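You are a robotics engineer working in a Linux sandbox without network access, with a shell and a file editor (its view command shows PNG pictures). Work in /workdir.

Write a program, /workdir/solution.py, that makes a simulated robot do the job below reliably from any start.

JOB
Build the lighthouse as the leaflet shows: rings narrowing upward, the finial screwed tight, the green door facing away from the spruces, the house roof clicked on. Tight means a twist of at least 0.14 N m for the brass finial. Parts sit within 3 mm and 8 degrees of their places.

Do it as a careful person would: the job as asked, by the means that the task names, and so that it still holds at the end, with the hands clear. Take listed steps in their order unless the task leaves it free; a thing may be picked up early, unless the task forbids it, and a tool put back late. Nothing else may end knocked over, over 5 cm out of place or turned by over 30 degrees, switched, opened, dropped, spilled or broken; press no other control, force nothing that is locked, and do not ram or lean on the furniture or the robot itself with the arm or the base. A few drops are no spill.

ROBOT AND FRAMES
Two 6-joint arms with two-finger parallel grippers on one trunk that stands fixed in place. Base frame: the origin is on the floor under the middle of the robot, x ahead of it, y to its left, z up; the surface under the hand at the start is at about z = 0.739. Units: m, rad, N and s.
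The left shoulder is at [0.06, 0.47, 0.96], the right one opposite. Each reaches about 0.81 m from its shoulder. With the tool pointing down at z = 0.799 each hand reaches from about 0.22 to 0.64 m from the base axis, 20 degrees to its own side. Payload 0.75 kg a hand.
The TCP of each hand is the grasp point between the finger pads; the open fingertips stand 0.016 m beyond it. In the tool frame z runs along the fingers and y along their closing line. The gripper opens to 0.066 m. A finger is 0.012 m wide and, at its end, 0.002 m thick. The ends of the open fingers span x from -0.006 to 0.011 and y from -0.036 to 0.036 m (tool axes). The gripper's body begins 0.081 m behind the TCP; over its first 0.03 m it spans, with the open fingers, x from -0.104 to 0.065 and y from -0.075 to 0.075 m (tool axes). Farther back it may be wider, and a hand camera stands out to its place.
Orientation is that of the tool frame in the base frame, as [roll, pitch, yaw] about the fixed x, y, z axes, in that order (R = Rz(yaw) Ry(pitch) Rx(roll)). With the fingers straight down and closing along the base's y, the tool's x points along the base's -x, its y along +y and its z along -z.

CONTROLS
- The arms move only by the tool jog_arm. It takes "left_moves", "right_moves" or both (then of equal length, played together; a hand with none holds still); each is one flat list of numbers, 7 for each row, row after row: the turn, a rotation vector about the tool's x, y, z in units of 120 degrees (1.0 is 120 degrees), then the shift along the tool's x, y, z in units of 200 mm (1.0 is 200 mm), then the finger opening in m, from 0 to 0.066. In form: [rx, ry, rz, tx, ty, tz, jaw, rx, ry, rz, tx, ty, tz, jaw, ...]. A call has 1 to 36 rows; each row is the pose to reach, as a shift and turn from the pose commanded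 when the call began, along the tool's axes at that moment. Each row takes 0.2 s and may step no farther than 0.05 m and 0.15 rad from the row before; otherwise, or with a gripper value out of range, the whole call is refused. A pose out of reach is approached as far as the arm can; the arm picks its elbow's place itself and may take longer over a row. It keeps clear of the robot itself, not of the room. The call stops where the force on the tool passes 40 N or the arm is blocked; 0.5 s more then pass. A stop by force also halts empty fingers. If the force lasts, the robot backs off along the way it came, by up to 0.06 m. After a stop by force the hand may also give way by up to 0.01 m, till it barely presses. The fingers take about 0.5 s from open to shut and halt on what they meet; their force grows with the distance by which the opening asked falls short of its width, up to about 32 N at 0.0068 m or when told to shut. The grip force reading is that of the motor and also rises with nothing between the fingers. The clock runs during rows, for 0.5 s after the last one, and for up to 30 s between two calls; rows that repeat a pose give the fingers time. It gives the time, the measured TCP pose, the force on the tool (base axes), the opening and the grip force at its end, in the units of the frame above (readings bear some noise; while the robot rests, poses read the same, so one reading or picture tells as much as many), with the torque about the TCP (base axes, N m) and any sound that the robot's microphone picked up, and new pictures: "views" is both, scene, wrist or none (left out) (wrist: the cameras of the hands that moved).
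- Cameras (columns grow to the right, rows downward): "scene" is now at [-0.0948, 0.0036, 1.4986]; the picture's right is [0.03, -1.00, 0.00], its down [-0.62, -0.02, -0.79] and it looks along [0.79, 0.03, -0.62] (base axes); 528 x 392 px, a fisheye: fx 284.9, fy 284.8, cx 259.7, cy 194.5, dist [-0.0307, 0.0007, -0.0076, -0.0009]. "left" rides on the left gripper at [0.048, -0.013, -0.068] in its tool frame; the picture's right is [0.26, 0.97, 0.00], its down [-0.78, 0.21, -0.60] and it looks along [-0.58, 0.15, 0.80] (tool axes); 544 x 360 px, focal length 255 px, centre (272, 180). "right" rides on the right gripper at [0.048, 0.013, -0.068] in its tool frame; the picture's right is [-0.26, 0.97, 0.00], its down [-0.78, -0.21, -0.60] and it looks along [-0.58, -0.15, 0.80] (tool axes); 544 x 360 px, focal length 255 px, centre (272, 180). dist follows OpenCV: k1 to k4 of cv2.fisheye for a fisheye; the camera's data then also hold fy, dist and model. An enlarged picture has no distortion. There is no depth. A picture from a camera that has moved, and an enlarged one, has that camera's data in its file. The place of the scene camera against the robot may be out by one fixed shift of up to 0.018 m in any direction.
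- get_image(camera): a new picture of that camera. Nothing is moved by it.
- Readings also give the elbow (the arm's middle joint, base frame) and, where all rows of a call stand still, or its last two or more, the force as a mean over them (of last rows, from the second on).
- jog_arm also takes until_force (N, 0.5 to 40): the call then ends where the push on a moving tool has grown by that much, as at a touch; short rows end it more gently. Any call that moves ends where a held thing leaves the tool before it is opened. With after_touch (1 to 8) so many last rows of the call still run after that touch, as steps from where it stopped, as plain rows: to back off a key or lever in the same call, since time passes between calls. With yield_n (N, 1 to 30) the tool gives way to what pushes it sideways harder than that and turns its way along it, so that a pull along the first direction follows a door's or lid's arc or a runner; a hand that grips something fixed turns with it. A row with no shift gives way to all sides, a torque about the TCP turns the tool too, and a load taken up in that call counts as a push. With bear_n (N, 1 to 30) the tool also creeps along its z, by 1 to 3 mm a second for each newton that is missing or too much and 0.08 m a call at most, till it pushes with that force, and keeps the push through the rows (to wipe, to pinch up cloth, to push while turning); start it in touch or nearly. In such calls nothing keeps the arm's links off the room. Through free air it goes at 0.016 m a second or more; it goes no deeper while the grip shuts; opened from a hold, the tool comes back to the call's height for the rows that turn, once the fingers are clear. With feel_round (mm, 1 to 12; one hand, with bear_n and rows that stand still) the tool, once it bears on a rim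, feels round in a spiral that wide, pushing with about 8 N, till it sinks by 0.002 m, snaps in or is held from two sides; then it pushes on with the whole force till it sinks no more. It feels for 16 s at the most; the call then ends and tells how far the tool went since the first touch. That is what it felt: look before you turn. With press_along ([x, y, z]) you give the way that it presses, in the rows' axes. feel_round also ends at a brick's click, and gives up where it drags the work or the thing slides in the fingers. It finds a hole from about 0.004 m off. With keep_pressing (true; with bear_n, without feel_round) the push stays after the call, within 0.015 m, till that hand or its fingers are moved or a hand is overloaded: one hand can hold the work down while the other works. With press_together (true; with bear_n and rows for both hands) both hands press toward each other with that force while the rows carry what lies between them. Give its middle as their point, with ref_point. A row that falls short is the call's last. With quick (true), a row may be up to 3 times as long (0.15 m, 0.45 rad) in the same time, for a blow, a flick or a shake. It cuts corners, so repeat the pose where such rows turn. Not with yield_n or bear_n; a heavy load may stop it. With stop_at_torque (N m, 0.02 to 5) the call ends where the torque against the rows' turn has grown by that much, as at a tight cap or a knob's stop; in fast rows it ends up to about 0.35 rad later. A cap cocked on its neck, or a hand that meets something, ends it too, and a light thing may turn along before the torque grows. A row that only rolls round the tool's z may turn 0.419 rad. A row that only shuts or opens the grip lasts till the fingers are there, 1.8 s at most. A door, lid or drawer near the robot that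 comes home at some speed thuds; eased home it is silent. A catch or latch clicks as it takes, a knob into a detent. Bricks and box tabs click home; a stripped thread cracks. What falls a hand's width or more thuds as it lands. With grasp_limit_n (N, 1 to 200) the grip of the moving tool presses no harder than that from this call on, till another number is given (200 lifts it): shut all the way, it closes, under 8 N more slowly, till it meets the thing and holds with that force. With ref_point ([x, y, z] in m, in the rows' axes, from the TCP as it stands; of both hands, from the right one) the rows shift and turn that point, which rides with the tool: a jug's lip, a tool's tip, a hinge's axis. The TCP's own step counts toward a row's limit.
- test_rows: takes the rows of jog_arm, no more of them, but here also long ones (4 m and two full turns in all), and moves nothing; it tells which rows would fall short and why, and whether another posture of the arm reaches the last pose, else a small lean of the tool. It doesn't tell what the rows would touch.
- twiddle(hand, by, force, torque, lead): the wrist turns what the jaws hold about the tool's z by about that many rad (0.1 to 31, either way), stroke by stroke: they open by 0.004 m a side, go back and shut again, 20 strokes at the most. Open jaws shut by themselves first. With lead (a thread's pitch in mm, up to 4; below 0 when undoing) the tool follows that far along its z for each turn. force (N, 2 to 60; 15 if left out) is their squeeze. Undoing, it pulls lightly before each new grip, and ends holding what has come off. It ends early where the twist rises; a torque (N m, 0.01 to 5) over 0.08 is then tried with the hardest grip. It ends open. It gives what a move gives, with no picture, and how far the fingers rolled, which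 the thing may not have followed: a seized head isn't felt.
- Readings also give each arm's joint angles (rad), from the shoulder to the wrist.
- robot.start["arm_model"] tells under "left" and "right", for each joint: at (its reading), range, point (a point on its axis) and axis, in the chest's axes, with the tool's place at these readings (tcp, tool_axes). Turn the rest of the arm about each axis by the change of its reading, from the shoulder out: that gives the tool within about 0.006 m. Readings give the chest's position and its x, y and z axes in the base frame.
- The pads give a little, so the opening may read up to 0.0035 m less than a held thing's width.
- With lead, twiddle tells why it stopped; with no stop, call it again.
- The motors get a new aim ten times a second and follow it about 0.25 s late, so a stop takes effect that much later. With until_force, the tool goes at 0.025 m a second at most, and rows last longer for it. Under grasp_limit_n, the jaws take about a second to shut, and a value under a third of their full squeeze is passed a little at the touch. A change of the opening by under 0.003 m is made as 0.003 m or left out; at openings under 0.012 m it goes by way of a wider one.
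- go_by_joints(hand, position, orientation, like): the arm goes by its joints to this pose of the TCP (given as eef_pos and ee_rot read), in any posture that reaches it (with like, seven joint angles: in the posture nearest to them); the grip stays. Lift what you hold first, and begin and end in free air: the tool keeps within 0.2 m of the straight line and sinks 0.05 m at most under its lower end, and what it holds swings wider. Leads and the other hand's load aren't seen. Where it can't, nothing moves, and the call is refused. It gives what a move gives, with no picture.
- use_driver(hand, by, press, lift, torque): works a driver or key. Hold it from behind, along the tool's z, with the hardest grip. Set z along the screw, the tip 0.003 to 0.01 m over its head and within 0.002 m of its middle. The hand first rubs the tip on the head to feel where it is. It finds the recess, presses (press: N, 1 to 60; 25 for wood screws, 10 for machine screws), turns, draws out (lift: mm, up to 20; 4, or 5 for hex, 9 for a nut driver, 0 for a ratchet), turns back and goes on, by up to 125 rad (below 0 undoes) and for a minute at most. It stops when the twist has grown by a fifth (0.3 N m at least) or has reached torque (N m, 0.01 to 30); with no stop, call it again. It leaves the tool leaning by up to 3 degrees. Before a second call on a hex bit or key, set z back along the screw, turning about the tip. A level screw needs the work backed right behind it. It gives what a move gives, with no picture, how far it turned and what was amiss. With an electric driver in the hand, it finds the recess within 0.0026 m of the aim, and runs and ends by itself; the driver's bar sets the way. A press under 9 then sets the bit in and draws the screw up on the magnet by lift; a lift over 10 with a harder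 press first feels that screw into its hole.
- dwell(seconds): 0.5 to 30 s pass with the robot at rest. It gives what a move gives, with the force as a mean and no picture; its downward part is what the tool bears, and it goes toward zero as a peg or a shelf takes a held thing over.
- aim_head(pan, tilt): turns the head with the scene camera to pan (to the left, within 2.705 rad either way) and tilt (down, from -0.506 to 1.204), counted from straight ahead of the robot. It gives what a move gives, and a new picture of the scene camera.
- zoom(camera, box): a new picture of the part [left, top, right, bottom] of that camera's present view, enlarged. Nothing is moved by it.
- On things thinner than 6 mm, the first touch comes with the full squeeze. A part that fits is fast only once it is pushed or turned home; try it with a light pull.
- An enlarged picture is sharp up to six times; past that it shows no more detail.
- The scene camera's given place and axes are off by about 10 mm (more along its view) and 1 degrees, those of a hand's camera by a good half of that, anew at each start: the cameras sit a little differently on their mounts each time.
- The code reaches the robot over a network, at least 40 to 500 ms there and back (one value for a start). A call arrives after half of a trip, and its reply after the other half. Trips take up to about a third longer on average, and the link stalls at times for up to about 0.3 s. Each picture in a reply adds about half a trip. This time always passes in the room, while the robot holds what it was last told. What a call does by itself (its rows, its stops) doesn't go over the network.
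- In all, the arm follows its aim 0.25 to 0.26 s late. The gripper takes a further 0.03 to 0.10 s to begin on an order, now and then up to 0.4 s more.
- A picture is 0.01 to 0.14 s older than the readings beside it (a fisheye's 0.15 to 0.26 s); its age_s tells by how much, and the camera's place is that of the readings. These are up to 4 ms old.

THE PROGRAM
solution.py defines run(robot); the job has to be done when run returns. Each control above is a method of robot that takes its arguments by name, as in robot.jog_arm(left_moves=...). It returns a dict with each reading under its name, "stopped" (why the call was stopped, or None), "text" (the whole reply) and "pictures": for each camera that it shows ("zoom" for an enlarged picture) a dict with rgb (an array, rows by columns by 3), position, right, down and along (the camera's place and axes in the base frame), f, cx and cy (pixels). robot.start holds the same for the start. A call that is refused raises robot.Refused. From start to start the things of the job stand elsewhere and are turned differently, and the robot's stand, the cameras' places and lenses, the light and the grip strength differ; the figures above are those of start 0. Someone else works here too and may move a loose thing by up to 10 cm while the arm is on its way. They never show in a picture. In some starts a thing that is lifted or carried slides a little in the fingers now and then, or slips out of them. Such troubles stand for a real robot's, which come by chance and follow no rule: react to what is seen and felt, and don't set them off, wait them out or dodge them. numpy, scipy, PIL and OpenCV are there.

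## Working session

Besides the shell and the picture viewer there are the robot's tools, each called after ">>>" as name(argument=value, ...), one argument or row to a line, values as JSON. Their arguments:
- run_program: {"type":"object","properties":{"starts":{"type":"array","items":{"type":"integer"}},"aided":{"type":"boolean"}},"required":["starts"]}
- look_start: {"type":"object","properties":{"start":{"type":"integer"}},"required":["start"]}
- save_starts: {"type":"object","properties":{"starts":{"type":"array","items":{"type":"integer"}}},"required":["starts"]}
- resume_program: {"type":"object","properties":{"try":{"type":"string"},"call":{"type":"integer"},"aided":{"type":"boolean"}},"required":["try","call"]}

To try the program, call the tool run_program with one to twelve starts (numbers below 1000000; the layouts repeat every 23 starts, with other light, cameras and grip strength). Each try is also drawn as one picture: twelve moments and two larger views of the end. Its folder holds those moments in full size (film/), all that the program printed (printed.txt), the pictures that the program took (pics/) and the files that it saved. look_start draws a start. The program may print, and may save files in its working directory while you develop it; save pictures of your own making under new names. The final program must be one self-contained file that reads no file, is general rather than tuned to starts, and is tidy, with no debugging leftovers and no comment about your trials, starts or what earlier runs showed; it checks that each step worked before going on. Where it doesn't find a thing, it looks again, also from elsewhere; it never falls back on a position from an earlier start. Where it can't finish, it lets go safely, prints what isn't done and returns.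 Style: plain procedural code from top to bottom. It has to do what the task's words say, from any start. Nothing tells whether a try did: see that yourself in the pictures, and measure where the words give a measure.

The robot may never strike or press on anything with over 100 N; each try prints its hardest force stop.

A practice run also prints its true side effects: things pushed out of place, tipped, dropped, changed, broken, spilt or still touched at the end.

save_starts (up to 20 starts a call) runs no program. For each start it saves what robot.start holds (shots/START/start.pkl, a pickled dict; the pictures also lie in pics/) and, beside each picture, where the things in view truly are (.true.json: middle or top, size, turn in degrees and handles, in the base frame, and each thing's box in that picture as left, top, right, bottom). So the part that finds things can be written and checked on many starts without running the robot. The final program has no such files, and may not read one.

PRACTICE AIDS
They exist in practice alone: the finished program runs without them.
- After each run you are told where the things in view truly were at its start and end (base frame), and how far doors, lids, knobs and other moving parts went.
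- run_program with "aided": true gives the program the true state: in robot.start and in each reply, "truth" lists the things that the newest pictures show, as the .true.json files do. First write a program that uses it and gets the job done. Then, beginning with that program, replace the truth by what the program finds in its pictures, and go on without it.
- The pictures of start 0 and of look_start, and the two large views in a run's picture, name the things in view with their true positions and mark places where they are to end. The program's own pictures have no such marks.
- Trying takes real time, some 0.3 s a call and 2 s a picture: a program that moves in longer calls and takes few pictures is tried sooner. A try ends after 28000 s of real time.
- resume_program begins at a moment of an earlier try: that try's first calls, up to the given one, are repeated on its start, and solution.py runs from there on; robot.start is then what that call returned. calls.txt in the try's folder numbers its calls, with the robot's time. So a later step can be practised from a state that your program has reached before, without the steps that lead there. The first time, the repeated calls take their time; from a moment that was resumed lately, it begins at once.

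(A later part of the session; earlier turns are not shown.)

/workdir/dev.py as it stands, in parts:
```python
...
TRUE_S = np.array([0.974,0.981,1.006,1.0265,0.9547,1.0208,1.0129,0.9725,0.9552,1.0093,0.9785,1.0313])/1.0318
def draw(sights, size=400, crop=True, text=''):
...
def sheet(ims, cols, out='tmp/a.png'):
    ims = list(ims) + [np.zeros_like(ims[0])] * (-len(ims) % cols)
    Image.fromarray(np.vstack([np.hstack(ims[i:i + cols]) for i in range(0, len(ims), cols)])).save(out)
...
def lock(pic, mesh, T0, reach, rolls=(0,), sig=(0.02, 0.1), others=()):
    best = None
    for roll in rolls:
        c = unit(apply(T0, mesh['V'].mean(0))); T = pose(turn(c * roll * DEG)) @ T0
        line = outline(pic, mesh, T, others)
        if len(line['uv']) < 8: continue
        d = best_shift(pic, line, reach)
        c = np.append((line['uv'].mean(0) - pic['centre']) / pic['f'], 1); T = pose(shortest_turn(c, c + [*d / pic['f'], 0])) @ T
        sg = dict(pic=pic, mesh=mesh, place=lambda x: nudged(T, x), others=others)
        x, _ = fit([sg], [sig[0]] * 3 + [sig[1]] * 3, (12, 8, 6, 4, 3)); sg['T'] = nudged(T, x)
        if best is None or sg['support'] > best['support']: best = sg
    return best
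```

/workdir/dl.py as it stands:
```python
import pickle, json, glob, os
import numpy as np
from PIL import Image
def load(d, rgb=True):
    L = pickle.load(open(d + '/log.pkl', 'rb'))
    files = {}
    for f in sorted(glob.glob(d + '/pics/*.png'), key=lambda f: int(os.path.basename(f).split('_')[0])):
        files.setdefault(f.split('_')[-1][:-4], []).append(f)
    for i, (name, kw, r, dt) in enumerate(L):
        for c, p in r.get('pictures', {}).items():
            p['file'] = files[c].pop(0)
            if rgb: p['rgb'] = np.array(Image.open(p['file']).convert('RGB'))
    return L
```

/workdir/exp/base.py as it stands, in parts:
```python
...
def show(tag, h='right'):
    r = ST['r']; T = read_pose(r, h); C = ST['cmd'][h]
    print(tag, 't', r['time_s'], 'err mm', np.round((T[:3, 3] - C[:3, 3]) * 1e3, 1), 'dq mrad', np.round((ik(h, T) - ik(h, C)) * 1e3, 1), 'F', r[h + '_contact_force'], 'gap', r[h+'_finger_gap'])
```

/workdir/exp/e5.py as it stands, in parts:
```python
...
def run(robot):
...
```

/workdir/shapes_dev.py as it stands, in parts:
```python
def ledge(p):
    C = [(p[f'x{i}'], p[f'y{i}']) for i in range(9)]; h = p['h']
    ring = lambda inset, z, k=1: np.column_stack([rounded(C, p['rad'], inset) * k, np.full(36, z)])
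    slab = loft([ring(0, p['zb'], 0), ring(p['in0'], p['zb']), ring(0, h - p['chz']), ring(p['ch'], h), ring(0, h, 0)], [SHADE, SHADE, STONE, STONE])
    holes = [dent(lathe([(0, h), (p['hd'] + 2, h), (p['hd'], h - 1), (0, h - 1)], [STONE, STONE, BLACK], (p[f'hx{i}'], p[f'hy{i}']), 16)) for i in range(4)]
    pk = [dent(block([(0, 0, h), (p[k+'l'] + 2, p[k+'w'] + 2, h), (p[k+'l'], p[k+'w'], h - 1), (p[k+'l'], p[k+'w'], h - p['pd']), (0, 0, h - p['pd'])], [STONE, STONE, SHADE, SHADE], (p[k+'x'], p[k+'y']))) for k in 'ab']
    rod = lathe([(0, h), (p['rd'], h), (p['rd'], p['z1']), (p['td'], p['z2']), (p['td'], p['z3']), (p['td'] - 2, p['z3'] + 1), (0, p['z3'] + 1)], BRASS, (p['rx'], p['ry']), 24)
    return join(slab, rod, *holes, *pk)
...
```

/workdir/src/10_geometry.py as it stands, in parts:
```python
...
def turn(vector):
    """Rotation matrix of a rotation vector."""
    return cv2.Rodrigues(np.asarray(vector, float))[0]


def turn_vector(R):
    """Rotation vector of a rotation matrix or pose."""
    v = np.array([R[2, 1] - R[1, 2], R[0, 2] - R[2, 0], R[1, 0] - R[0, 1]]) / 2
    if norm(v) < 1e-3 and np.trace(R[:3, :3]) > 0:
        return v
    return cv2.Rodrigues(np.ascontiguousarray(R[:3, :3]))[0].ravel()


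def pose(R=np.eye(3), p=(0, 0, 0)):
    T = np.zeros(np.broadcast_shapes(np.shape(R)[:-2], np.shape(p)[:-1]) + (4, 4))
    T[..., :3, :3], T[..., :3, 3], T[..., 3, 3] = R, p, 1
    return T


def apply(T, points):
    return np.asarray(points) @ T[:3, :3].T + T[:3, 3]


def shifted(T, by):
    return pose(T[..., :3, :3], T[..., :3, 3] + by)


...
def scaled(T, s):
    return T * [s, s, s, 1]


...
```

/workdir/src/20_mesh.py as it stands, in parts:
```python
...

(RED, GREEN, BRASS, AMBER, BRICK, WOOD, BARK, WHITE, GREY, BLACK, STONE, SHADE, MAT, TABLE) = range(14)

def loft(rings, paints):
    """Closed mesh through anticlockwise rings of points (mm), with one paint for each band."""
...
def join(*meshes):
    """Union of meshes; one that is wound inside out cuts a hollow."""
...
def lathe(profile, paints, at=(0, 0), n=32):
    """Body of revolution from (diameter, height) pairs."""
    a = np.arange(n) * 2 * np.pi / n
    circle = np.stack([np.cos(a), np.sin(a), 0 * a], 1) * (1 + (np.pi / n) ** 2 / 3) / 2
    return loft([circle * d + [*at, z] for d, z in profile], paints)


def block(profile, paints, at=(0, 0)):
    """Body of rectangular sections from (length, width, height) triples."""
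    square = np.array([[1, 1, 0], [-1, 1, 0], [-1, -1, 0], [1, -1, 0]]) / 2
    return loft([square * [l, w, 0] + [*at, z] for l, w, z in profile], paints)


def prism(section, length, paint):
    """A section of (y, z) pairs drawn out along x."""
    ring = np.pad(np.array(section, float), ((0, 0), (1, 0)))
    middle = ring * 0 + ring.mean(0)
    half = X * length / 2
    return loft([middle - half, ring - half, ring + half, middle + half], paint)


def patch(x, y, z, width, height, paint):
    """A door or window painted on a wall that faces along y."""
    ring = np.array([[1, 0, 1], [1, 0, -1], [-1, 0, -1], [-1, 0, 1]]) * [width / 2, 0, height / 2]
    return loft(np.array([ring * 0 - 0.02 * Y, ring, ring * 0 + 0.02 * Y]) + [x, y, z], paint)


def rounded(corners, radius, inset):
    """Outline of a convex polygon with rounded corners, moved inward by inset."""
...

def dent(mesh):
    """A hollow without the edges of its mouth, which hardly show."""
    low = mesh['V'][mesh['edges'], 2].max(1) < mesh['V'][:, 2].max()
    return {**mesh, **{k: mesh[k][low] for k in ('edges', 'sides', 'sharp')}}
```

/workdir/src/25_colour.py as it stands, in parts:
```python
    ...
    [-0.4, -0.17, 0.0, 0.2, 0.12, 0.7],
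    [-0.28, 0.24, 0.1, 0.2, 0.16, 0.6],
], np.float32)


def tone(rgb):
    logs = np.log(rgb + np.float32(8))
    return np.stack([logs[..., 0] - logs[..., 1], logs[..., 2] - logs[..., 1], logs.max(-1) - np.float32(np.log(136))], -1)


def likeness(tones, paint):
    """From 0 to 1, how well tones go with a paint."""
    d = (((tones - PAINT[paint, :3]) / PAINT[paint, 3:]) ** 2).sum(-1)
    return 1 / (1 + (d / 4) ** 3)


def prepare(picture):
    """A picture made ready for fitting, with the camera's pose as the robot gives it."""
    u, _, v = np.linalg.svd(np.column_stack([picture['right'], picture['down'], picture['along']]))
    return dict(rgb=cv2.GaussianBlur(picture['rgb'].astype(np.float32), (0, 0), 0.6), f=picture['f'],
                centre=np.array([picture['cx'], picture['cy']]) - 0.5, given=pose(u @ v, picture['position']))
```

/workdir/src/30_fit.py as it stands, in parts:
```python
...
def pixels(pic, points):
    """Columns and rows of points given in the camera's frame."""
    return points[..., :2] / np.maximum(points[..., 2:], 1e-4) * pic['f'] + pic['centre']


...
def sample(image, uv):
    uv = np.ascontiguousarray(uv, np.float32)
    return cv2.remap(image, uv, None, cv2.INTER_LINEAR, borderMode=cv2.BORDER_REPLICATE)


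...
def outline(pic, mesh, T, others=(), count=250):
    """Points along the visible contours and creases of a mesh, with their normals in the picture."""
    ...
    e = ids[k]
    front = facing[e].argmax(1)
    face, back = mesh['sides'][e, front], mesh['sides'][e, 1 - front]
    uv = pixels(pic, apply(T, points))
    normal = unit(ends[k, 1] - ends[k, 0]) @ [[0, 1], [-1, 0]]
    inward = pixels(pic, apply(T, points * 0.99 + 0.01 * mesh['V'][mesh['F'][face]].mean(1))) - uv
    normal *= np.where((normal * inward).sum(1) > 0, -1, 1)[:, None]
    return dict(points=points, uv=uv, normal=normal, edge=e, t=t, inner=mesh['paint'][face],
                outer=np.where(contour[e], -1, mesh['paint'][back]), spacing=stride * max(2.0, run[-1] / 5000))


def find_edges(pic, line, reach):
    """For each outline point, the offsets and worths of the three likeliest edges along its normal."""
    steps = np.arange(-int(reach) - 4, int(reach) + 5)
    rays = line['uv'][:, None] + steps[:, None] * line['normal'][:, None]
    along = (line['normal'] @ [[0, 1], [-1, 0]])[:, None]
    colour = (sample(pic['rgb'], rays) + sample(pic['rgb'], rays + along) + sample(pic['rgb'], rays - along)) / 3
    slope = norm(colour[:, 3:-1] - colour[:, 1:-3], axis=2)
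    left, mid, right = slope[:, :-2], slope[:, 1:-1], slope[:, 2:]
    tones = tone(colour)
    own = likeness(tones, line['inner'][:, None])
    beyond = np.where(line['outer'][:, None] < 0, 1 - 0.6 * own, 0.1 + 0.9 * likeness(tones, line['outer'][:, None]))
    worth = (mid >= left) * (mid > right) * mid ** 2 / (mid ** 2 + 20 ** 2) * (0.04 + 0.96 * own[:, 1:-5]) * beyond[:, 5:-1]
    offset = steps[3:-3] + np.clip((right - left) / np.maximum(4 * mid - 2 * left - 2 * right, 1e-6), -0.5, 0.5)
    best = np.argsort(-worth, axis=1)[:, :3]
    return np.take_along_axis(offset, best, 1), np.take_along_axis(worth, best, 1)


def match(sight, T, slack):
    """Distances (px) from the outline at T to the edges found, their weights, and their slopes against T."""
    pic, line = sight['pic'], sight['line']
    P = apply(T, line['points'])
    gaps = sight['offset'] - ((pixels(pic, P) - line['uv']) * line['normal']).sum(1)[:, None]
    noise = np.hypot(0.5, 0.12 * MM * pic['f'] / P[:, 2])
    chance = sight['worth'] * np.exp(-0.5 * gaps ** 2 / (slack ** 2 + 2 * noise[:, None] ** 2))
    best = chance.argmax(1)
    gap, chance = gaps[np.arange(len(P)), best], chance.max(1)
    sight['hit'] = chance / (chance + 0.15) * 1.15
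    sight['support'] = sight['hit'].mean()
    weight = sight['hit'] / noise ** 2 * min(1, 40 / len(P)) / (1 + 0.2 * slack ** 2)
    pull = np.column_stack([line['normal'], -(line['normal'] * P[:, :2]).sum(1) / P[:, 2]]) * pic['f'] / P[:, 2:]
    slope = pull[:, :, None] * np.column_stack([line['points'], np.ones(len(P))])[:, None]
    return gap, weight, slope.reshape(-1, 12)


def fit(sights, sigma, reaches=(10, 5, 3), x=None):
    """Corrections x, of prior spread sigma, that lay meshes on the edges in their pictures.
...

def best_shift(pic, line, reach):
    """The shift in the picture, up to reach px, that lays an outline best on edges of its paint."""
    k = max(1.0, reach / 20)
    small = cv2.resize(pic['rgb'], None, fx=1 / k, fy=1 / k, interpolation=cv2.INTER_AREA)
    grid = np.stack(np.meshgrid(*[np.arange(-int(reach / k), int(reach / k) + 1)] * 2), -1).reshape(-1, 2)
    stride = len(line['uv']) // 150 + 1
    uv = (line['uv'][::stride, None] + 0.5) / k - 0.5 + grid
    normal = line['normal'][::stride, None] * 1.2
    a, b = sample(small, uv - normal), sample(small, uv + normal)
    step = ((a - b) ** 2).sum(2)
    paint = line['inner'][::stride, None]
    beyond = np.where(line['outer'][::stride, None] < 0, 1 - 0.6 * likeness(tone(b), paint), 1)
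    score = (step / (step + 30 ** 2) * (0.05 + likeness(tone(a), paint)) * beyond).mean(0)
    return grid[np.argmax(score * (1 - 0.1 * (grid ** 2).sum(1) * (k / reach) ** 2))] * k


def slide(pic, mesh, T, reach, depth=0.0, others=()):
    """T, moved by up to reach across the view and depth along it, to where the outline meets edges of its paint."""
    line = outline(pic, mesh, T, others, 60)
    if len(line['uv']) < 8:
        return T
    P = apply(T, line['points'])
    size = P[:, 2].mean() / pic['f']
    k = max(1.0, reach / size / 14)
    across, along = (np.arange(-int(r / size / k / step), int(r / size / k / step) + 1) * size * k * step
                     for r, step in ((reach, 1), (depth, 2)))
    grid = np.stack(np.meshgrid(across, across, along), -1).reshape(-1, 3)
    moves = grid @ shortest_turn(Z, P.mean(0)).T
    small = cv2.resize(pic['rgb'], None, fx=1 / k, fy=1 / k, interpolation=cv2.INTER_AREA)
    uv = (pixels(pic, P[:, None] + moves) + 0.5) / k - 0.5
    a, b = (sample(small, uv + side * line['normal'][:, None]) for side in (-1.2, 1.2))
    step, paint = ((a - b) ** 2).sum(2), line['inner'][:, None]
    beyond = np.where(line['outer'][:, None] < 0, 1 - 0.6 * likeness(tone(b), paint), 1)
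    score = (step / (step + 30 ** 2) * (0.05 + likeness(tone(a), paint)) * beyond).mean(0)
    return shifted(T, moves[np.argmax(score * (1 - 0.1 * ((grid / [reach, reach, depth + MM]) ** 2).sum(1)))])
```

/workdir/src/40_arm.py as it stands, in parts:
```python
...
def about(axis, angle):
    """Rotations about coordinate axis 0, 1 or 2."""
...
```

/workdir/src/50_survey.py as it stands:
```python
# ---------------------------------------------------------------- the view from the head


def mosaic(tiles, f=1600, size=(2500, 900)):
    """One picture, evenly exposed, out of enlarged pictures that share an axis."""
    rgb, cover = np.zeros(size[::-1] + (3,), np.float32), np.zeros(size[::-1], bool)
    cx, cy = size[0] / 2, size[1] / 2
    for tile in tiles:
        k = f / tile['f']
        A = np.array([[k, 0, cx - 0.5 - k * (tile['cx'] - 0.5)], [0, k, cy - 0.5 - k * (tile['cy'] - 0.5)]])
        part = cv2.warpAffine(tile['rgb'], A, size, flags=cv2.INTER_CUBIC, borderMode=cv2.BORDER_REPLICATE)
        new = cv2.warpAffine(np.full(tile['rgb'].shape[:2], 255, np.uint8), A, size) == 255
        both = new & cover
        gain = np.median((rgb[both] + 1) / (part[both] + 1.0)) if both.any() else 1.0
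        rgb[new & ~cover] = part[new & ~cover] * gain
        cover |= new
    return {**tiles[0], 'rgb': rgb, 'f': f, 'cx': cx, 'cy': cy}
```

View /workdir/tmp/a.png

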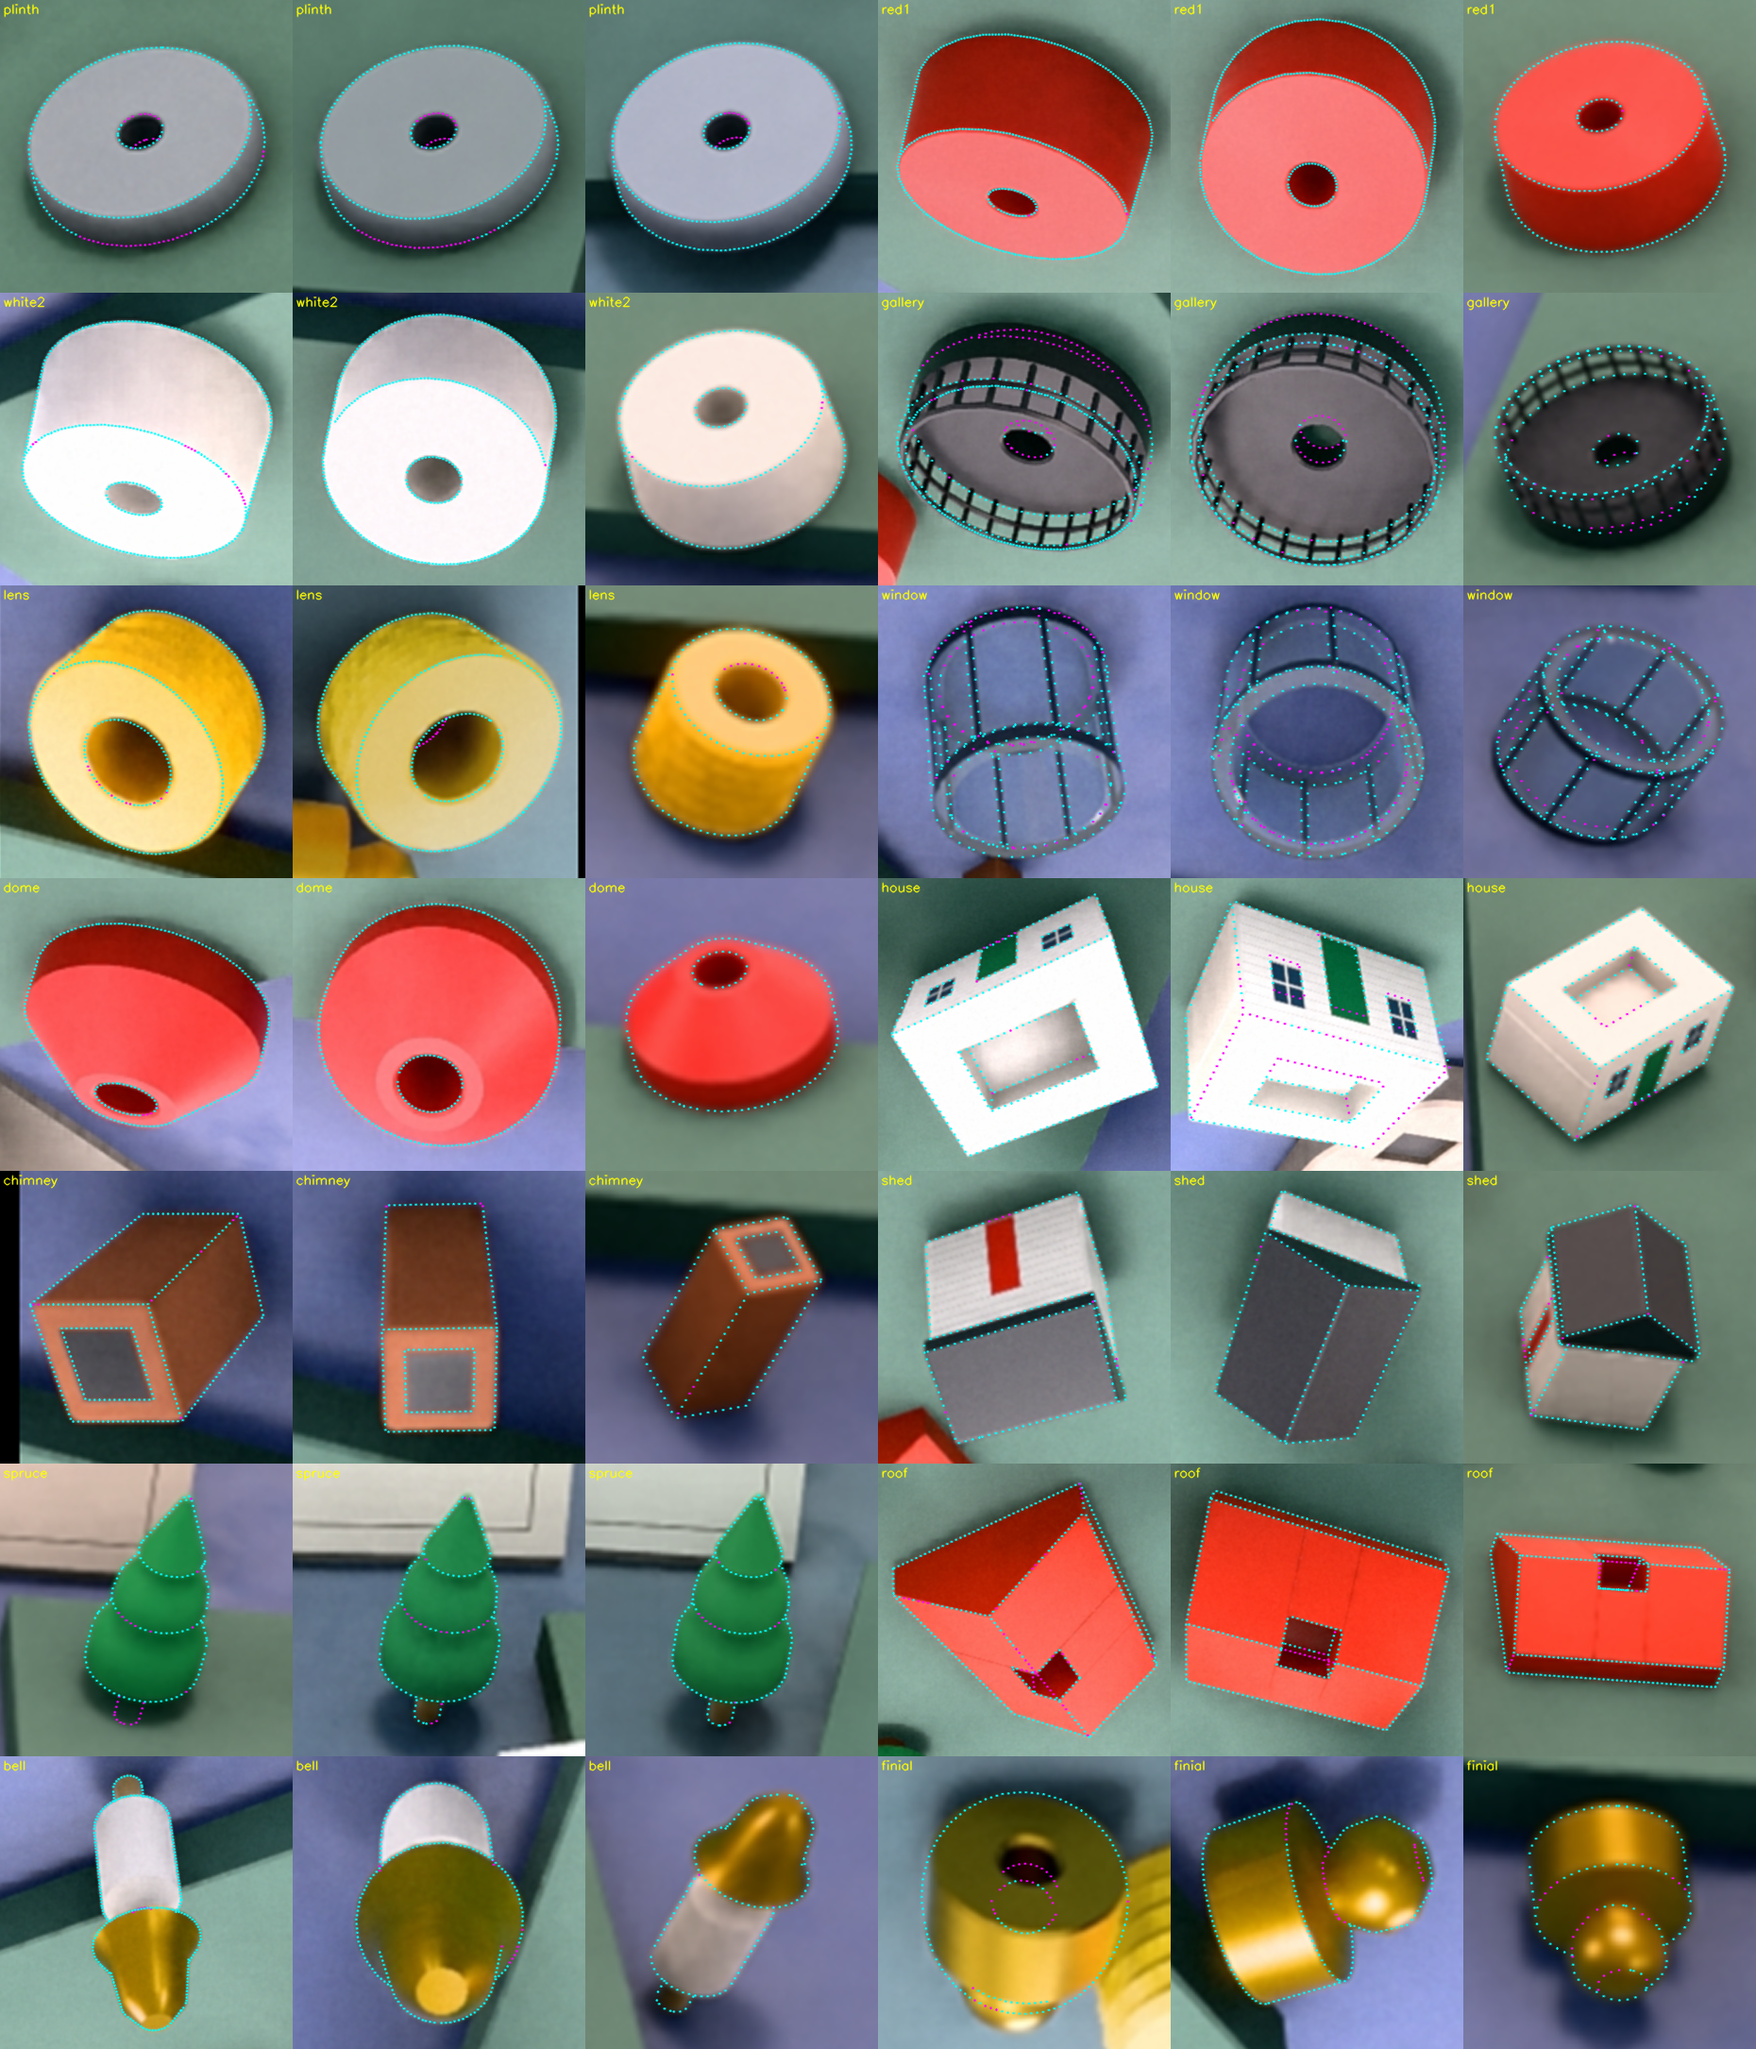

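```bash
cd /workdir && python3 - <<'E'
s=open('src/20_mesh.py').read()
s=s.replace("(RED, GREEN, BRASS, AMBER, BRICK, WOOD, BARK, WHITE, GREY, BLACK, STONE, SHADE, MAT, TABLE) = range(14)","(RED, GREEN, BRASS, AMBER, BRICK, WOOD, BARK, WHITE, GREY, BLACK, STONE, SHADE, MAT, FINGER, WIRE) = range(15)")
a=s.index("def dent")
s=s[:a].rstrip()+'''


def dent(mesh):
    """A hollow without the edges of its mouth, which hardly show."""
    low = mesh['V'][mesh['edges'], 2].max(1) < mesh['V'][:, 2].max()
    return {**mesh, **{k: mesh[k][low] for k in ('edges', 'sides', 'sharp')}}


def hoop(d, z):
    return lathe([(d - 0.1, z), (d, z - 0.03), (d, z + 0.03), (d - 0.1, z)], WIRE)


def tube(profile, paint):
    """A body of revolution with the bore for the rod."""
    return lathe([(11, profile[0][1]), *profile, (11, profile[-1][1]), (11, profile[0][1])], paint)


'''
open('src/20_mesh.py','w').write(s)
s=open('src/25_colour.py').read()
s=s.replace("    [-0.28, 0.24, 0.1, 0.2, 0.16, 0.6],\n","    [-0.05, 0.05, -1.3, 0.4, 0.4, 0.8],\n    [-0.05, 0.05, -1.0, 0.4, 0.4, 0.8],\n")
s=s.replace('''def prepare(picture):''','''def prepare(picture, gain=1):''').replace("picture['rgb'].astype(np.float32)","picture['rgb'] * np.float32(gain) * np.ones(3, np.float32)")
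open('src/25_colour.py','w').write(s)
s=open('src/30_fit.py').read()
a=s.index("def find_edges"); b=s.index("def match")
s=s[:a]+'''def edge_worth(line, before, after):
    """How well the colours on the two sides of edges go with an outline's paints."""
    inner, outer = line['inner'][:, None], line['outer'][:, None]
    beyond = likeness(tone(after), np.where(outer < 0, inner, outer))
    worth = (0.04 + 0.96 * likeness(tone(before), inner)) * np.where(outer < 0, 1 - 0.6 * beyond, 0.1 + 0.9 * beyond)
    return np.where(inner == WIRE, 1, worth)


def edge_strength(line, before, at, after):
    """The step in colour across edges; for wires, how much darker they are than both sides."""
    dip = (np.minimum(before, after) - at).sum(-1)
    return np.where(line['inner'][:, None] == WIRE, np.maximum(dip, 0), norm(after - before, axis=-1))


def find_edges(pic, line, reach):
    """For each outline point, the offsets and worths of the three likeliest edges along its normal."""
    steps = np.arange(-int(reach) - 2, int(reach) + 3)
    normal = line['normal'][:, None]
    rays, along = line['uv'][:, None] + steps[:, None] * normal, normal @ [[0, 1], [-1, 0]]
    span = np.where(line['inner'] == WIRE, max(2.0, 1.4 * MM / line['pixel']), 1)[:, None, None]
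    colours = [sum(sample(pic['rgb'], rays + k * span * normal + j * along) for j in (-1, 0, 1)) / 3 for k in range(-2, 3)]
    strength = edge_strength(line, *colours[1:4])
    left, mid, right = strength[:, :-2], strength[:, 1:-1], strength[:, 2:]
    worth = (mid >= left) * (mid > right) * mid ** 2 / (mid ** 2 + 20 ** 2) * edge_worth(line, colours[0], colours[4])[:, 1:-1]
    offset = steps[1:-1] + np.clip((right - left) / np.maximum(4 * mid - 2 * left - 2 * right, 1e-6), -0.5, 0.5)
    best = np.argsort(-worth, axis=1)[:, :3]
    return np.take_along_axis(offset, best, 1), np.take_along_axis(worth, best, 1)


'''+s[b:]
s=s.replace("spacing=stride * max(2.0, run[-1] / 5000))","spacing=stride * max(2.0, run[-1] / 5000),\n                pixel=np.abs(V[:, 2].mean()) / pic['f'])")
a=s.index("def best_shift"); b=s.index("def slide")
s=s[:a]+s[b:]
a=s.index("    a, b = (sample(small"); b=s.index("    return shifted(T, moves")
s=s[:a]+'''    colours = [sample(small, uv + side * line['normal'][:, None]) for side in (-1.4, 0, 1.4)]
    step = edge_strength(line, *colours) ** 2
    score = (step / (step + 30 ** 2) * edge_worth(line, colours[0], colours[2])).mean(0)
'''+s[b:]
open('src/30_fit.py','w').write(s)
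s=open('dev.py').read()
a=s.index("        line = outline(pic, mesh, T, others)"); b=s.index("        sg = dict(pic=pic")
s=s[:a]+"        T = slide(pic, mesh, T, reach * T[2, 3] / pic['f'], 0, others)\n"+s[b:]
open('dev.py','w').write(s)
E
cat > src/22_kit.py <<'E'
# ---------------------------------------------------------------- the kit, in mm at full size

DECK, ROD_TOP, POCKET_DEPTH, MAT_THICKNESS = 22.6, 227, 5, 18
ROD, BELL_HOLE, HOUSE_POCKET, SHED_POCKET = (-79, 31.4), (-63, -56.6), (11, -26.6), (87, -38.6)
SPRUCE_HOLES = [(11, 59.4), (59, 57.4), (99, 23.4)]


def ledge_mesh():
    corners = [(-125.3, 57.6), (-128.7, -33.2), (-93.1, -82.4), (18.5, -88.4), (111.4, -74.7), (128.8, -17.4),
               (123.1, 51.2), (74.9, 87.4), (-70.4, 89.5)]
    levels = [(0, 0, 3.8), (1, 0, 3.8), (1, 0, DECK - 2.5), (1, 1.75, DECK), (0, 0, DECK)]
    slab = loft([np.insert(k * rounded(corners, 20, inset), 2, z, 1) for k, inset, z in levels], [SHADE, SHADE, STONE, STONE])
    rod = lathe([(0, DECK), (9.8, DECK), (9.8, 211.9), (5.8, 216.6), (5.8, 226), (3.8, ROD_TOP), (0, ROD_TOP)], BRASS, ROD, 24)
    holes = [lathe([(0, DECK), (8.5, DECK), (6.5, DECK - 1), (0, DECK - 1)], [STONE, STONE, BLACK], at, 16)
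             for at in [BELL_HOLE, *SPRUCE_HOLES]]
    floor = DECK - POCKET_DEPTH
    pockets = [block([(0, 0, DECK), (l + 2, w + 2, DECK), (l, w, DECK - 1), (l, w, floor), (0, 0, floor)],
                     [STONE, STONE, SHADE, SHADE], at) for l, w, at in ((57.6, 41.4, HOUSE_POCKET), (31.8, 25.5, SHED_POCKET))]
    return join(slab, rod, *map(dent, holes + pockets))


def fingers_mesh(gap):
    sections = [(-66, -25, 30, 6.3, 28), (-57, -25, 32, 6.3, 28), (-42.6, -21.1, 20.7, 5.1, 26.3), (16, -1.3, 8.9, 0, 0.5)]
    rings = np.array([[(a, inner, z), (b, inner, z), (b, outer, z), (a, outer, z)] for z, a, b, inner, outer in sections])
    rings = np.array([rings[0] * 0 + rings[0].mean(0), *rings, rings[0] * 0 + rings[-1].mean(0)]) + Y * gap / 2 / MM
    mesh = join(loft(rings, FINGER), loft(rings[:, ::-1] * [1, -1, 1], FINGER))
    return {**mesh, 'sharp': mesh['sharp'] & False}


def house_mesh():
    walls = block([(0, 0, 0.3), (56, 40, 0.3), (56, 40, 35.8), (30.8, 18.6, 35.8), (30.8, 18.6, 26), (0, 0, 26)], WHITE)
    windows = [patch(side * x, y, 21, 7.7, 11, BLACK) for side in (-1, 1) for x, y in ((16, -20.1), (12, 20.1))]
    return join(walls, patch(0, -20.1, 14, 10.8, 24, GREEN), *windows)


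def shed_mesh():
    return join(block([(0, 0, 0), (30, 24, 0), (30, 24, 24), (0, 0, 24)], WHITE), patch(0, -12.1, 9.5, 5.8, 17, RED),
                prism([(-14, 24), (14, 24), (14, 26.7), (0, 37), (-14, 26.7)], 31, BLACK))


def roof_mesh():
    body = prism([(-23, 0), (23, 0), (23, 7.7), (0, 23.4), (-23, 7.7)], 58, RED)
    mouth = np.array([(1, 0, 23.4), (1, 1, 19), (-1, 1, 19), (-1, 0, 23.4), (-1, -1, 19), (1, -1, 19)]) * [6.45, 6.45, 1]
    flue = loft([mouth * 0 + Z * 23.4, mouth, mouth * [1, 1, 0] + Z * 5, mouth * 0 + Z * 5], RED)
    flue['N'][:6] *= -1
    flue['sharp'] &= flue['sides'].max(1) >= 6
    return join(body, flue, block([(0, 0, -8), (30, 18, -8), (30, 18, 0), (0, 0, 0)], RED))


def window_mesh():
    bars = [lathe([(0, 2), (0.1, 2), (0.1, 26), (0, 26)], WIRE, 16.8 * about_z[:2], 3)
            for about_z in (turn(Z * k * np.pi / 4)[0] for k in range(8))]
    return join(hoop(33.8, 1.2), hoop(33.8, 26.8), *bars)


def ring_mesh(k):
    return tube([(54 - 2.8 * k, 0.3), (51.2 - 2.8 * k, 20.7)], (RED, WHITE)[k % 2])


LEDGE = ledge_mesh()
SLAB = block([(0, 0, 0), (1000, 1000, 0), (1000, 1000, 1000), (0, 0, 1000)], [BLACK, BLACK, MAT])
RINGS = [f'{size} {colour} ring' for size in ('large', 'medium', 'small') for colour in ('red', 'white')]
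MESHES = {
    'bell post': lathe([(0, 0), (4.2, 0), (6.2, 1), (6.2, 12), (16, 12), (16, 31.6), (9, 35), (5.2, 35), (5.2, 41.5), (21.6, 41.5),
                        (15.7, 45.7), (12.5, 55.3), (5.7, 59.4), (0, 59.4)], [WOOD] * 3 + [WHITE] * 4 + [BLACK] + [BRASS] * 5, n=24),
    'spruce': lathe([(0, 0), (4.4, 0), (6.2, 1), (6.2, 12), (11, 12), (11, 19.2), (28, 19.2), (28, 29.3), (18.6, 39.3), (23, 39.3),
                     (22.2, 45.3), (13.2, 55.2), (16, 55.2), (1.8, 73.6), (0, 73.6)], [WOOD] * 3 + [BARK] * 2 + [GREEN] * 9, n=24),
    'shed': shed_mesh(),
    'house': house_mesh(),
    'roof': roof_mesh(),
    'chimney': block([(0, 0, 0), (11.7, 11.7, 0), (11.7, 11.7, 34), (7.1, 7.1, 34), (0, 0, 34)], [BRICK] * 3 + [SHADE]),
    'plinth': tube([(58, 0.5), (55.5, 11.7)], GREY),
    **{name: ring_mesh(k) for k, name in enumerate(RINGS)},
    'gallery': join(tube([(52, 0), (53, 8)], BLACK), hoop(52, 19.2)),
    'lens': tube([(24.4, 0.3), (26, 6), (26, 18), (24.4, 23.7)], AMBER),
    'window': window_mesh(),
    'dome': tube([(42, 0.3), (42, 8), (19.1, 19.8)], RED),
    'finial': lathe([(0, 9), (7, 9), (7, 0), (21, 0), (21, 10.7), (8, 12.5), (12.3, 16), (12.5, 20), (8, 23.4), (0, 24.5)], BRASS),
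}


E
cat >> src/50_survey.py <<'E'
def project(pic, points):
    return pixels(pic, apply(inv(pic['camera']), points))


def on_level(pic, uv, z):
    """Where the rays through pixels meet the level z."""
    rays = np.insert((uv - pic['centre']) / pic['f'], 2, 1, -1) @ pic['camera'][:3, :3].T
    return pic['camera'][:3, 3] + rays * (z - pic['camera'][2, 3]) / rays[..., 2:]


def top_view(pic, z, cell=3 * MM):
    """The picture laid out on the level z, with x down its rows, and the point of each pixel."""
    points = np.stack(np.meshgrid(np.arange(0.2, 0.85, cell), np.arange(-0.65, 0.65, cell), z, indexing='ij'), -1)[:, :, 0]
    return sample(cv2.blur(pic['rgb'], (3, 3)), project(pic, points)), points


def paint_map(pic, mesh, T, canvas=None):
    """The paint that a mesh at T shows at each pixel; 255 where it shows none."""
    canvas = np.full(pic['rgb'].shape[:2], 255, np.uint8) if canvas is None else canvas
    V = apply(T, mesh['V'])
    front = np.flatnonzero(((mesh['N'] @ T[:3, :3].T) * V[mesh['F'][:, 0]]).sum(1) < 0)
    corners = np.int32(np.clip(pixels(pic, V), -1e4, 1e4) * 16)[mesh['F']]
    for face in front:
        cv2.fillConvexPoly(canvas, corners[face], int(mesh['paint'][face]), cv2.LINE_8, 4)
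    return canvas


def stone_gain(pic, T):
    """The gains that give the ledge, seen at T, its usual colour."""
    return STONE_COLOUR / np.median(pic['rgb'][paint_map(pic, LEDGE, T) == STONE], axis=0)


def find_ledge(pic, table):
    """Rough pose of the ledge: the pale slab with its two dark pockets."""
    view, points = top_view(pic, table + DECK * MM)
    pale = np.log(view.min(2) + 8)
    pale = np.clip((pale - np.median(pale)) / 0.25 - 1, -1, 1)
    above = dict(rgb=np.zeros((101, 101, 3)), f=100 / (3 * MM), centre=np.array([50, 50]))
    best = (-np.inf,)
    for yaw in np.arange(0, 360, 4) * DEG:
        T = scaled(pose(about(2, yaw)), USUAL_SIZE)
        paints = paint_map(above, LEDGE, pose(np.array([Y, X, -Z]), 100 * Z) @ T)
        near = cv2.dilate(np.uint8(paints != 255), np.ones((7, 7)))
        pattern = np.select([paints == STONE, paints == SHADE], [1, -4], -1.0 * near)
        _, score, _, (column, row) = cv2.minMaxLoc(cv2.matchTemplate(pale, np.float32(pattern), cv2.TM_CCORR))
        if score > best[0]:
            best = score, shifted(T, points[row + 50, column + 50] - Z * DECK * MM)
    return best[1]


def find_mats(pic, table):
    """Rough (x, y, yaw, length, width) of the green mats, the left one first."""
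    view, points = top_view(pic, table + MAT_THICKNESS * MM)
    tones = tone(view)
    green = (tones[..., 0] < -0.1) & (tones[..., 1] < np.median(tones[..., 1]) - 0.16)
    green = cv2.morphologyEx(np.uint8(green & (tones[..., 2] > np.median(tones[green, 2]) - 0.5)), cv2.MORPH_OPEN, np.ones((4, 4)))
    mats = []
    for contour in sorted(cv2.findContours(green, cv2.RETR_EXTERNAL, cv2.CHAIN_APPROX_NONE)[0], key=cv2.contourArea)[-2:]:
        rim = points[contour[:, 0, 1], contour[:, 0, 0]]
        trials = []
        for yaw in np.arange(-45, 45) * DEG:
            flat = (rim @ about(2, yaw))[:, :2]
            votes = (np.abs(flat[:, None] - flat) < 3 * MM).sum(1)
            halves = [votes * (side * (flat - flat.mean(0)) > 0.05) for side in (-1, 1)]
            low, high = (flat[half.argmax(0), [0, 1]] for half in halves)
            trials.append((np.max(halves, 1).sum(), *about(2, yaw)[:2, :2] @ (low + high) / 2, yaw, *(high - low + 3 * MM)))
        mats.append(max(trials)[1:])
    return np.array(sorted(mats, key=lambda mat: -mat[1]))


def mat_pose(mat, ledge):
    return pose(about(2, mat[2]) * [mat[3], mat[4], MAT_THICKNESS * MM * ledge[2, 2]], [mat[0], mat[1], ledge[2, 3]])


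E
sed -i 's/^def tone(rgb):/STONE_COLOUR = np.array([205, 195, 182])\n\n\ndef tone(rgb):/' src/25_colour.py; sed -i 's/^DECK, ROD_TOP/USUAL_SIZE = 0.96\nDECK, ROD_TOP/' src/22_kit.py
cat > tmp/g3.py <<'E'
exec(open('dev.py').read())
ims=[]
for st in range(12):
    M=pickle.load(open(f'tmp/mos{st}.pkl','rb')); t=time.time(); pic=prepare(M['m']); pic['camera']=pic['given']
    W=find_ledge(pic,.74); g=stone_gain(pic,inv(pic['camera'])@W); pic=prepare(M['m'],g); pic['camera']=M['cam']
    mats=find_mats(pic,M['W'][2,3]); S=[dict(pic=pic,mesh=SLAB,place=lambda x,k=k:inv(pic['camera'])@mat_pose(mats[k]+x[5*k:5*k+5],M['W'])) for k in (0,1)]
    x,_=fit(S,[.01,.01,.05,.01,.01]*2,(16,8,4,3)); m=mats+x.reshape(2,5); M['mats']=m; M['gain']=g; pickle.dump(M,open(f'tmp/mos{st}.pkl','wb'))
    print(st,round(time.time()-t,1),(W-M['W'])[:3,3]*1e3,round(turn_vector(W[:3,:3]@M['W'][:3,:3].T)[2]/DEG,1),g,abs(x).max().round(3),m[:,3:].ravel()*1e3/TRUE_S[st],m[:,2]/DEG,[round(s['support'],2) for s in S],np.median(tone(pic['rgb'][300:700:5,::5]),axis=(0,1)))
    if st<3: ims+=[draw([s],500) for s in S]
sheet(ims,3)
E
python3 tmp/g3.py
```

```text
0 0.8 [24.  7.  1.] -1.0 [0.87 1.   1.03] 0.009 [259.71 249.51 259.68 249.6 ] [-5.5  -5.48] [np.float64(0.45), np.float64(0.58)] [-0.14  0.3   0.26]
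1 0.7 [-6.  1.  4.] 2.0 [0.91 0.93 0.93] 0.01 [246.69 249.9  247.22 249.82] [2.87 2.96] [np.float64(0.49), np.float64(0.51)] [-0.2   0.14  0.05]
2 0.8 [-4.  9. -4.] 1.0 [1.07 1.05 1.06] 0.007 [263.18 250.26 262.3  249.4 ] [ -5.99 -17.91] [np.float64(0.55), np.float64(0.55)] [-0.2   0.06  0.06]
3 1.0 [13.  2.  1.] -1.0 [0.95 0.96 0.89] 0.008 [247.36 250.44 260.59 250.26] [2.21 2.2 ] [np.float64(0.59), np.float64(0.48)] [-0.18  0.05  0.17]
4 0.7 [ 14. -10.  -7.] -0.0 [0.92 0.93 0.89] 0.014 [246.73 250.31 260.27 247.49] [0.18 0.18] [np.float64(0.49), np.float64(0.5)] [-0.31  0.11  0.01]
5 0.8 [-19.  -7.   5.] 2.0 [1.03 1.06 1.08] 0.01 [263.83 250.67 247.88 254.09] [2.28 2.32] [np.float64(0.51), np.float64(0.48)] [-0.21 -0.04  0.1 ]
6 0.7 [18.  4. -9.] -1.0 [1.01 1.   1.06] 0.012 [247.17 249.82 247.55 249.91] [1.77 1.77] [np.float64(0.57), np.float64(0.49)] [-0.24  0.1   0.06]
7 0.9 [-14.  -2.   1.] 2.0 [0.93 0.89 0.88] 0.008 [259.7  250.05 247.64 250.22] [0.98 0.97] [np.float64(0.42), np.float64(0.56)] [-0.19  0.11  0.22]
8 0.8 [ 21. -10.  -2.] 1.0 [0.91 0.93 0.93] 0.01 [247.86 249.49 247.67 249.33] [-4.13 -4.24] [np.float64(0.6), np.float64(0.54)] [-0.25  0.21  0.2 ]
9 0.9 [-11.  -2.   2.] -0.0 [0.88 0.87 0.92] 0.009 [247.24 249.86 247.58 255.66] [5.85 6.07] [np.float64(0.47), np.float64(0.48)] [-0.19  0.05 -0.05]
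10 0.7 [-21. -12.   5.] -2.0 [0.93 0.9  0.88] 0.011 [247.43 249.98 247.71 250.13] [1.33 1.3 ] [np.float64(0.55), np.float64(0.61)] [-0.2   0.16  0.2 ]
11 1.0 [-25.  -5.  -6.] 1.0 [1.03 0.99 1.02] 0.011 [211.4  249.89 247.58 253.03] [-3.34 -3.44] [np.float64(0.49), np.float64(0.53)] [-0.23 -0.01  0.09]
```

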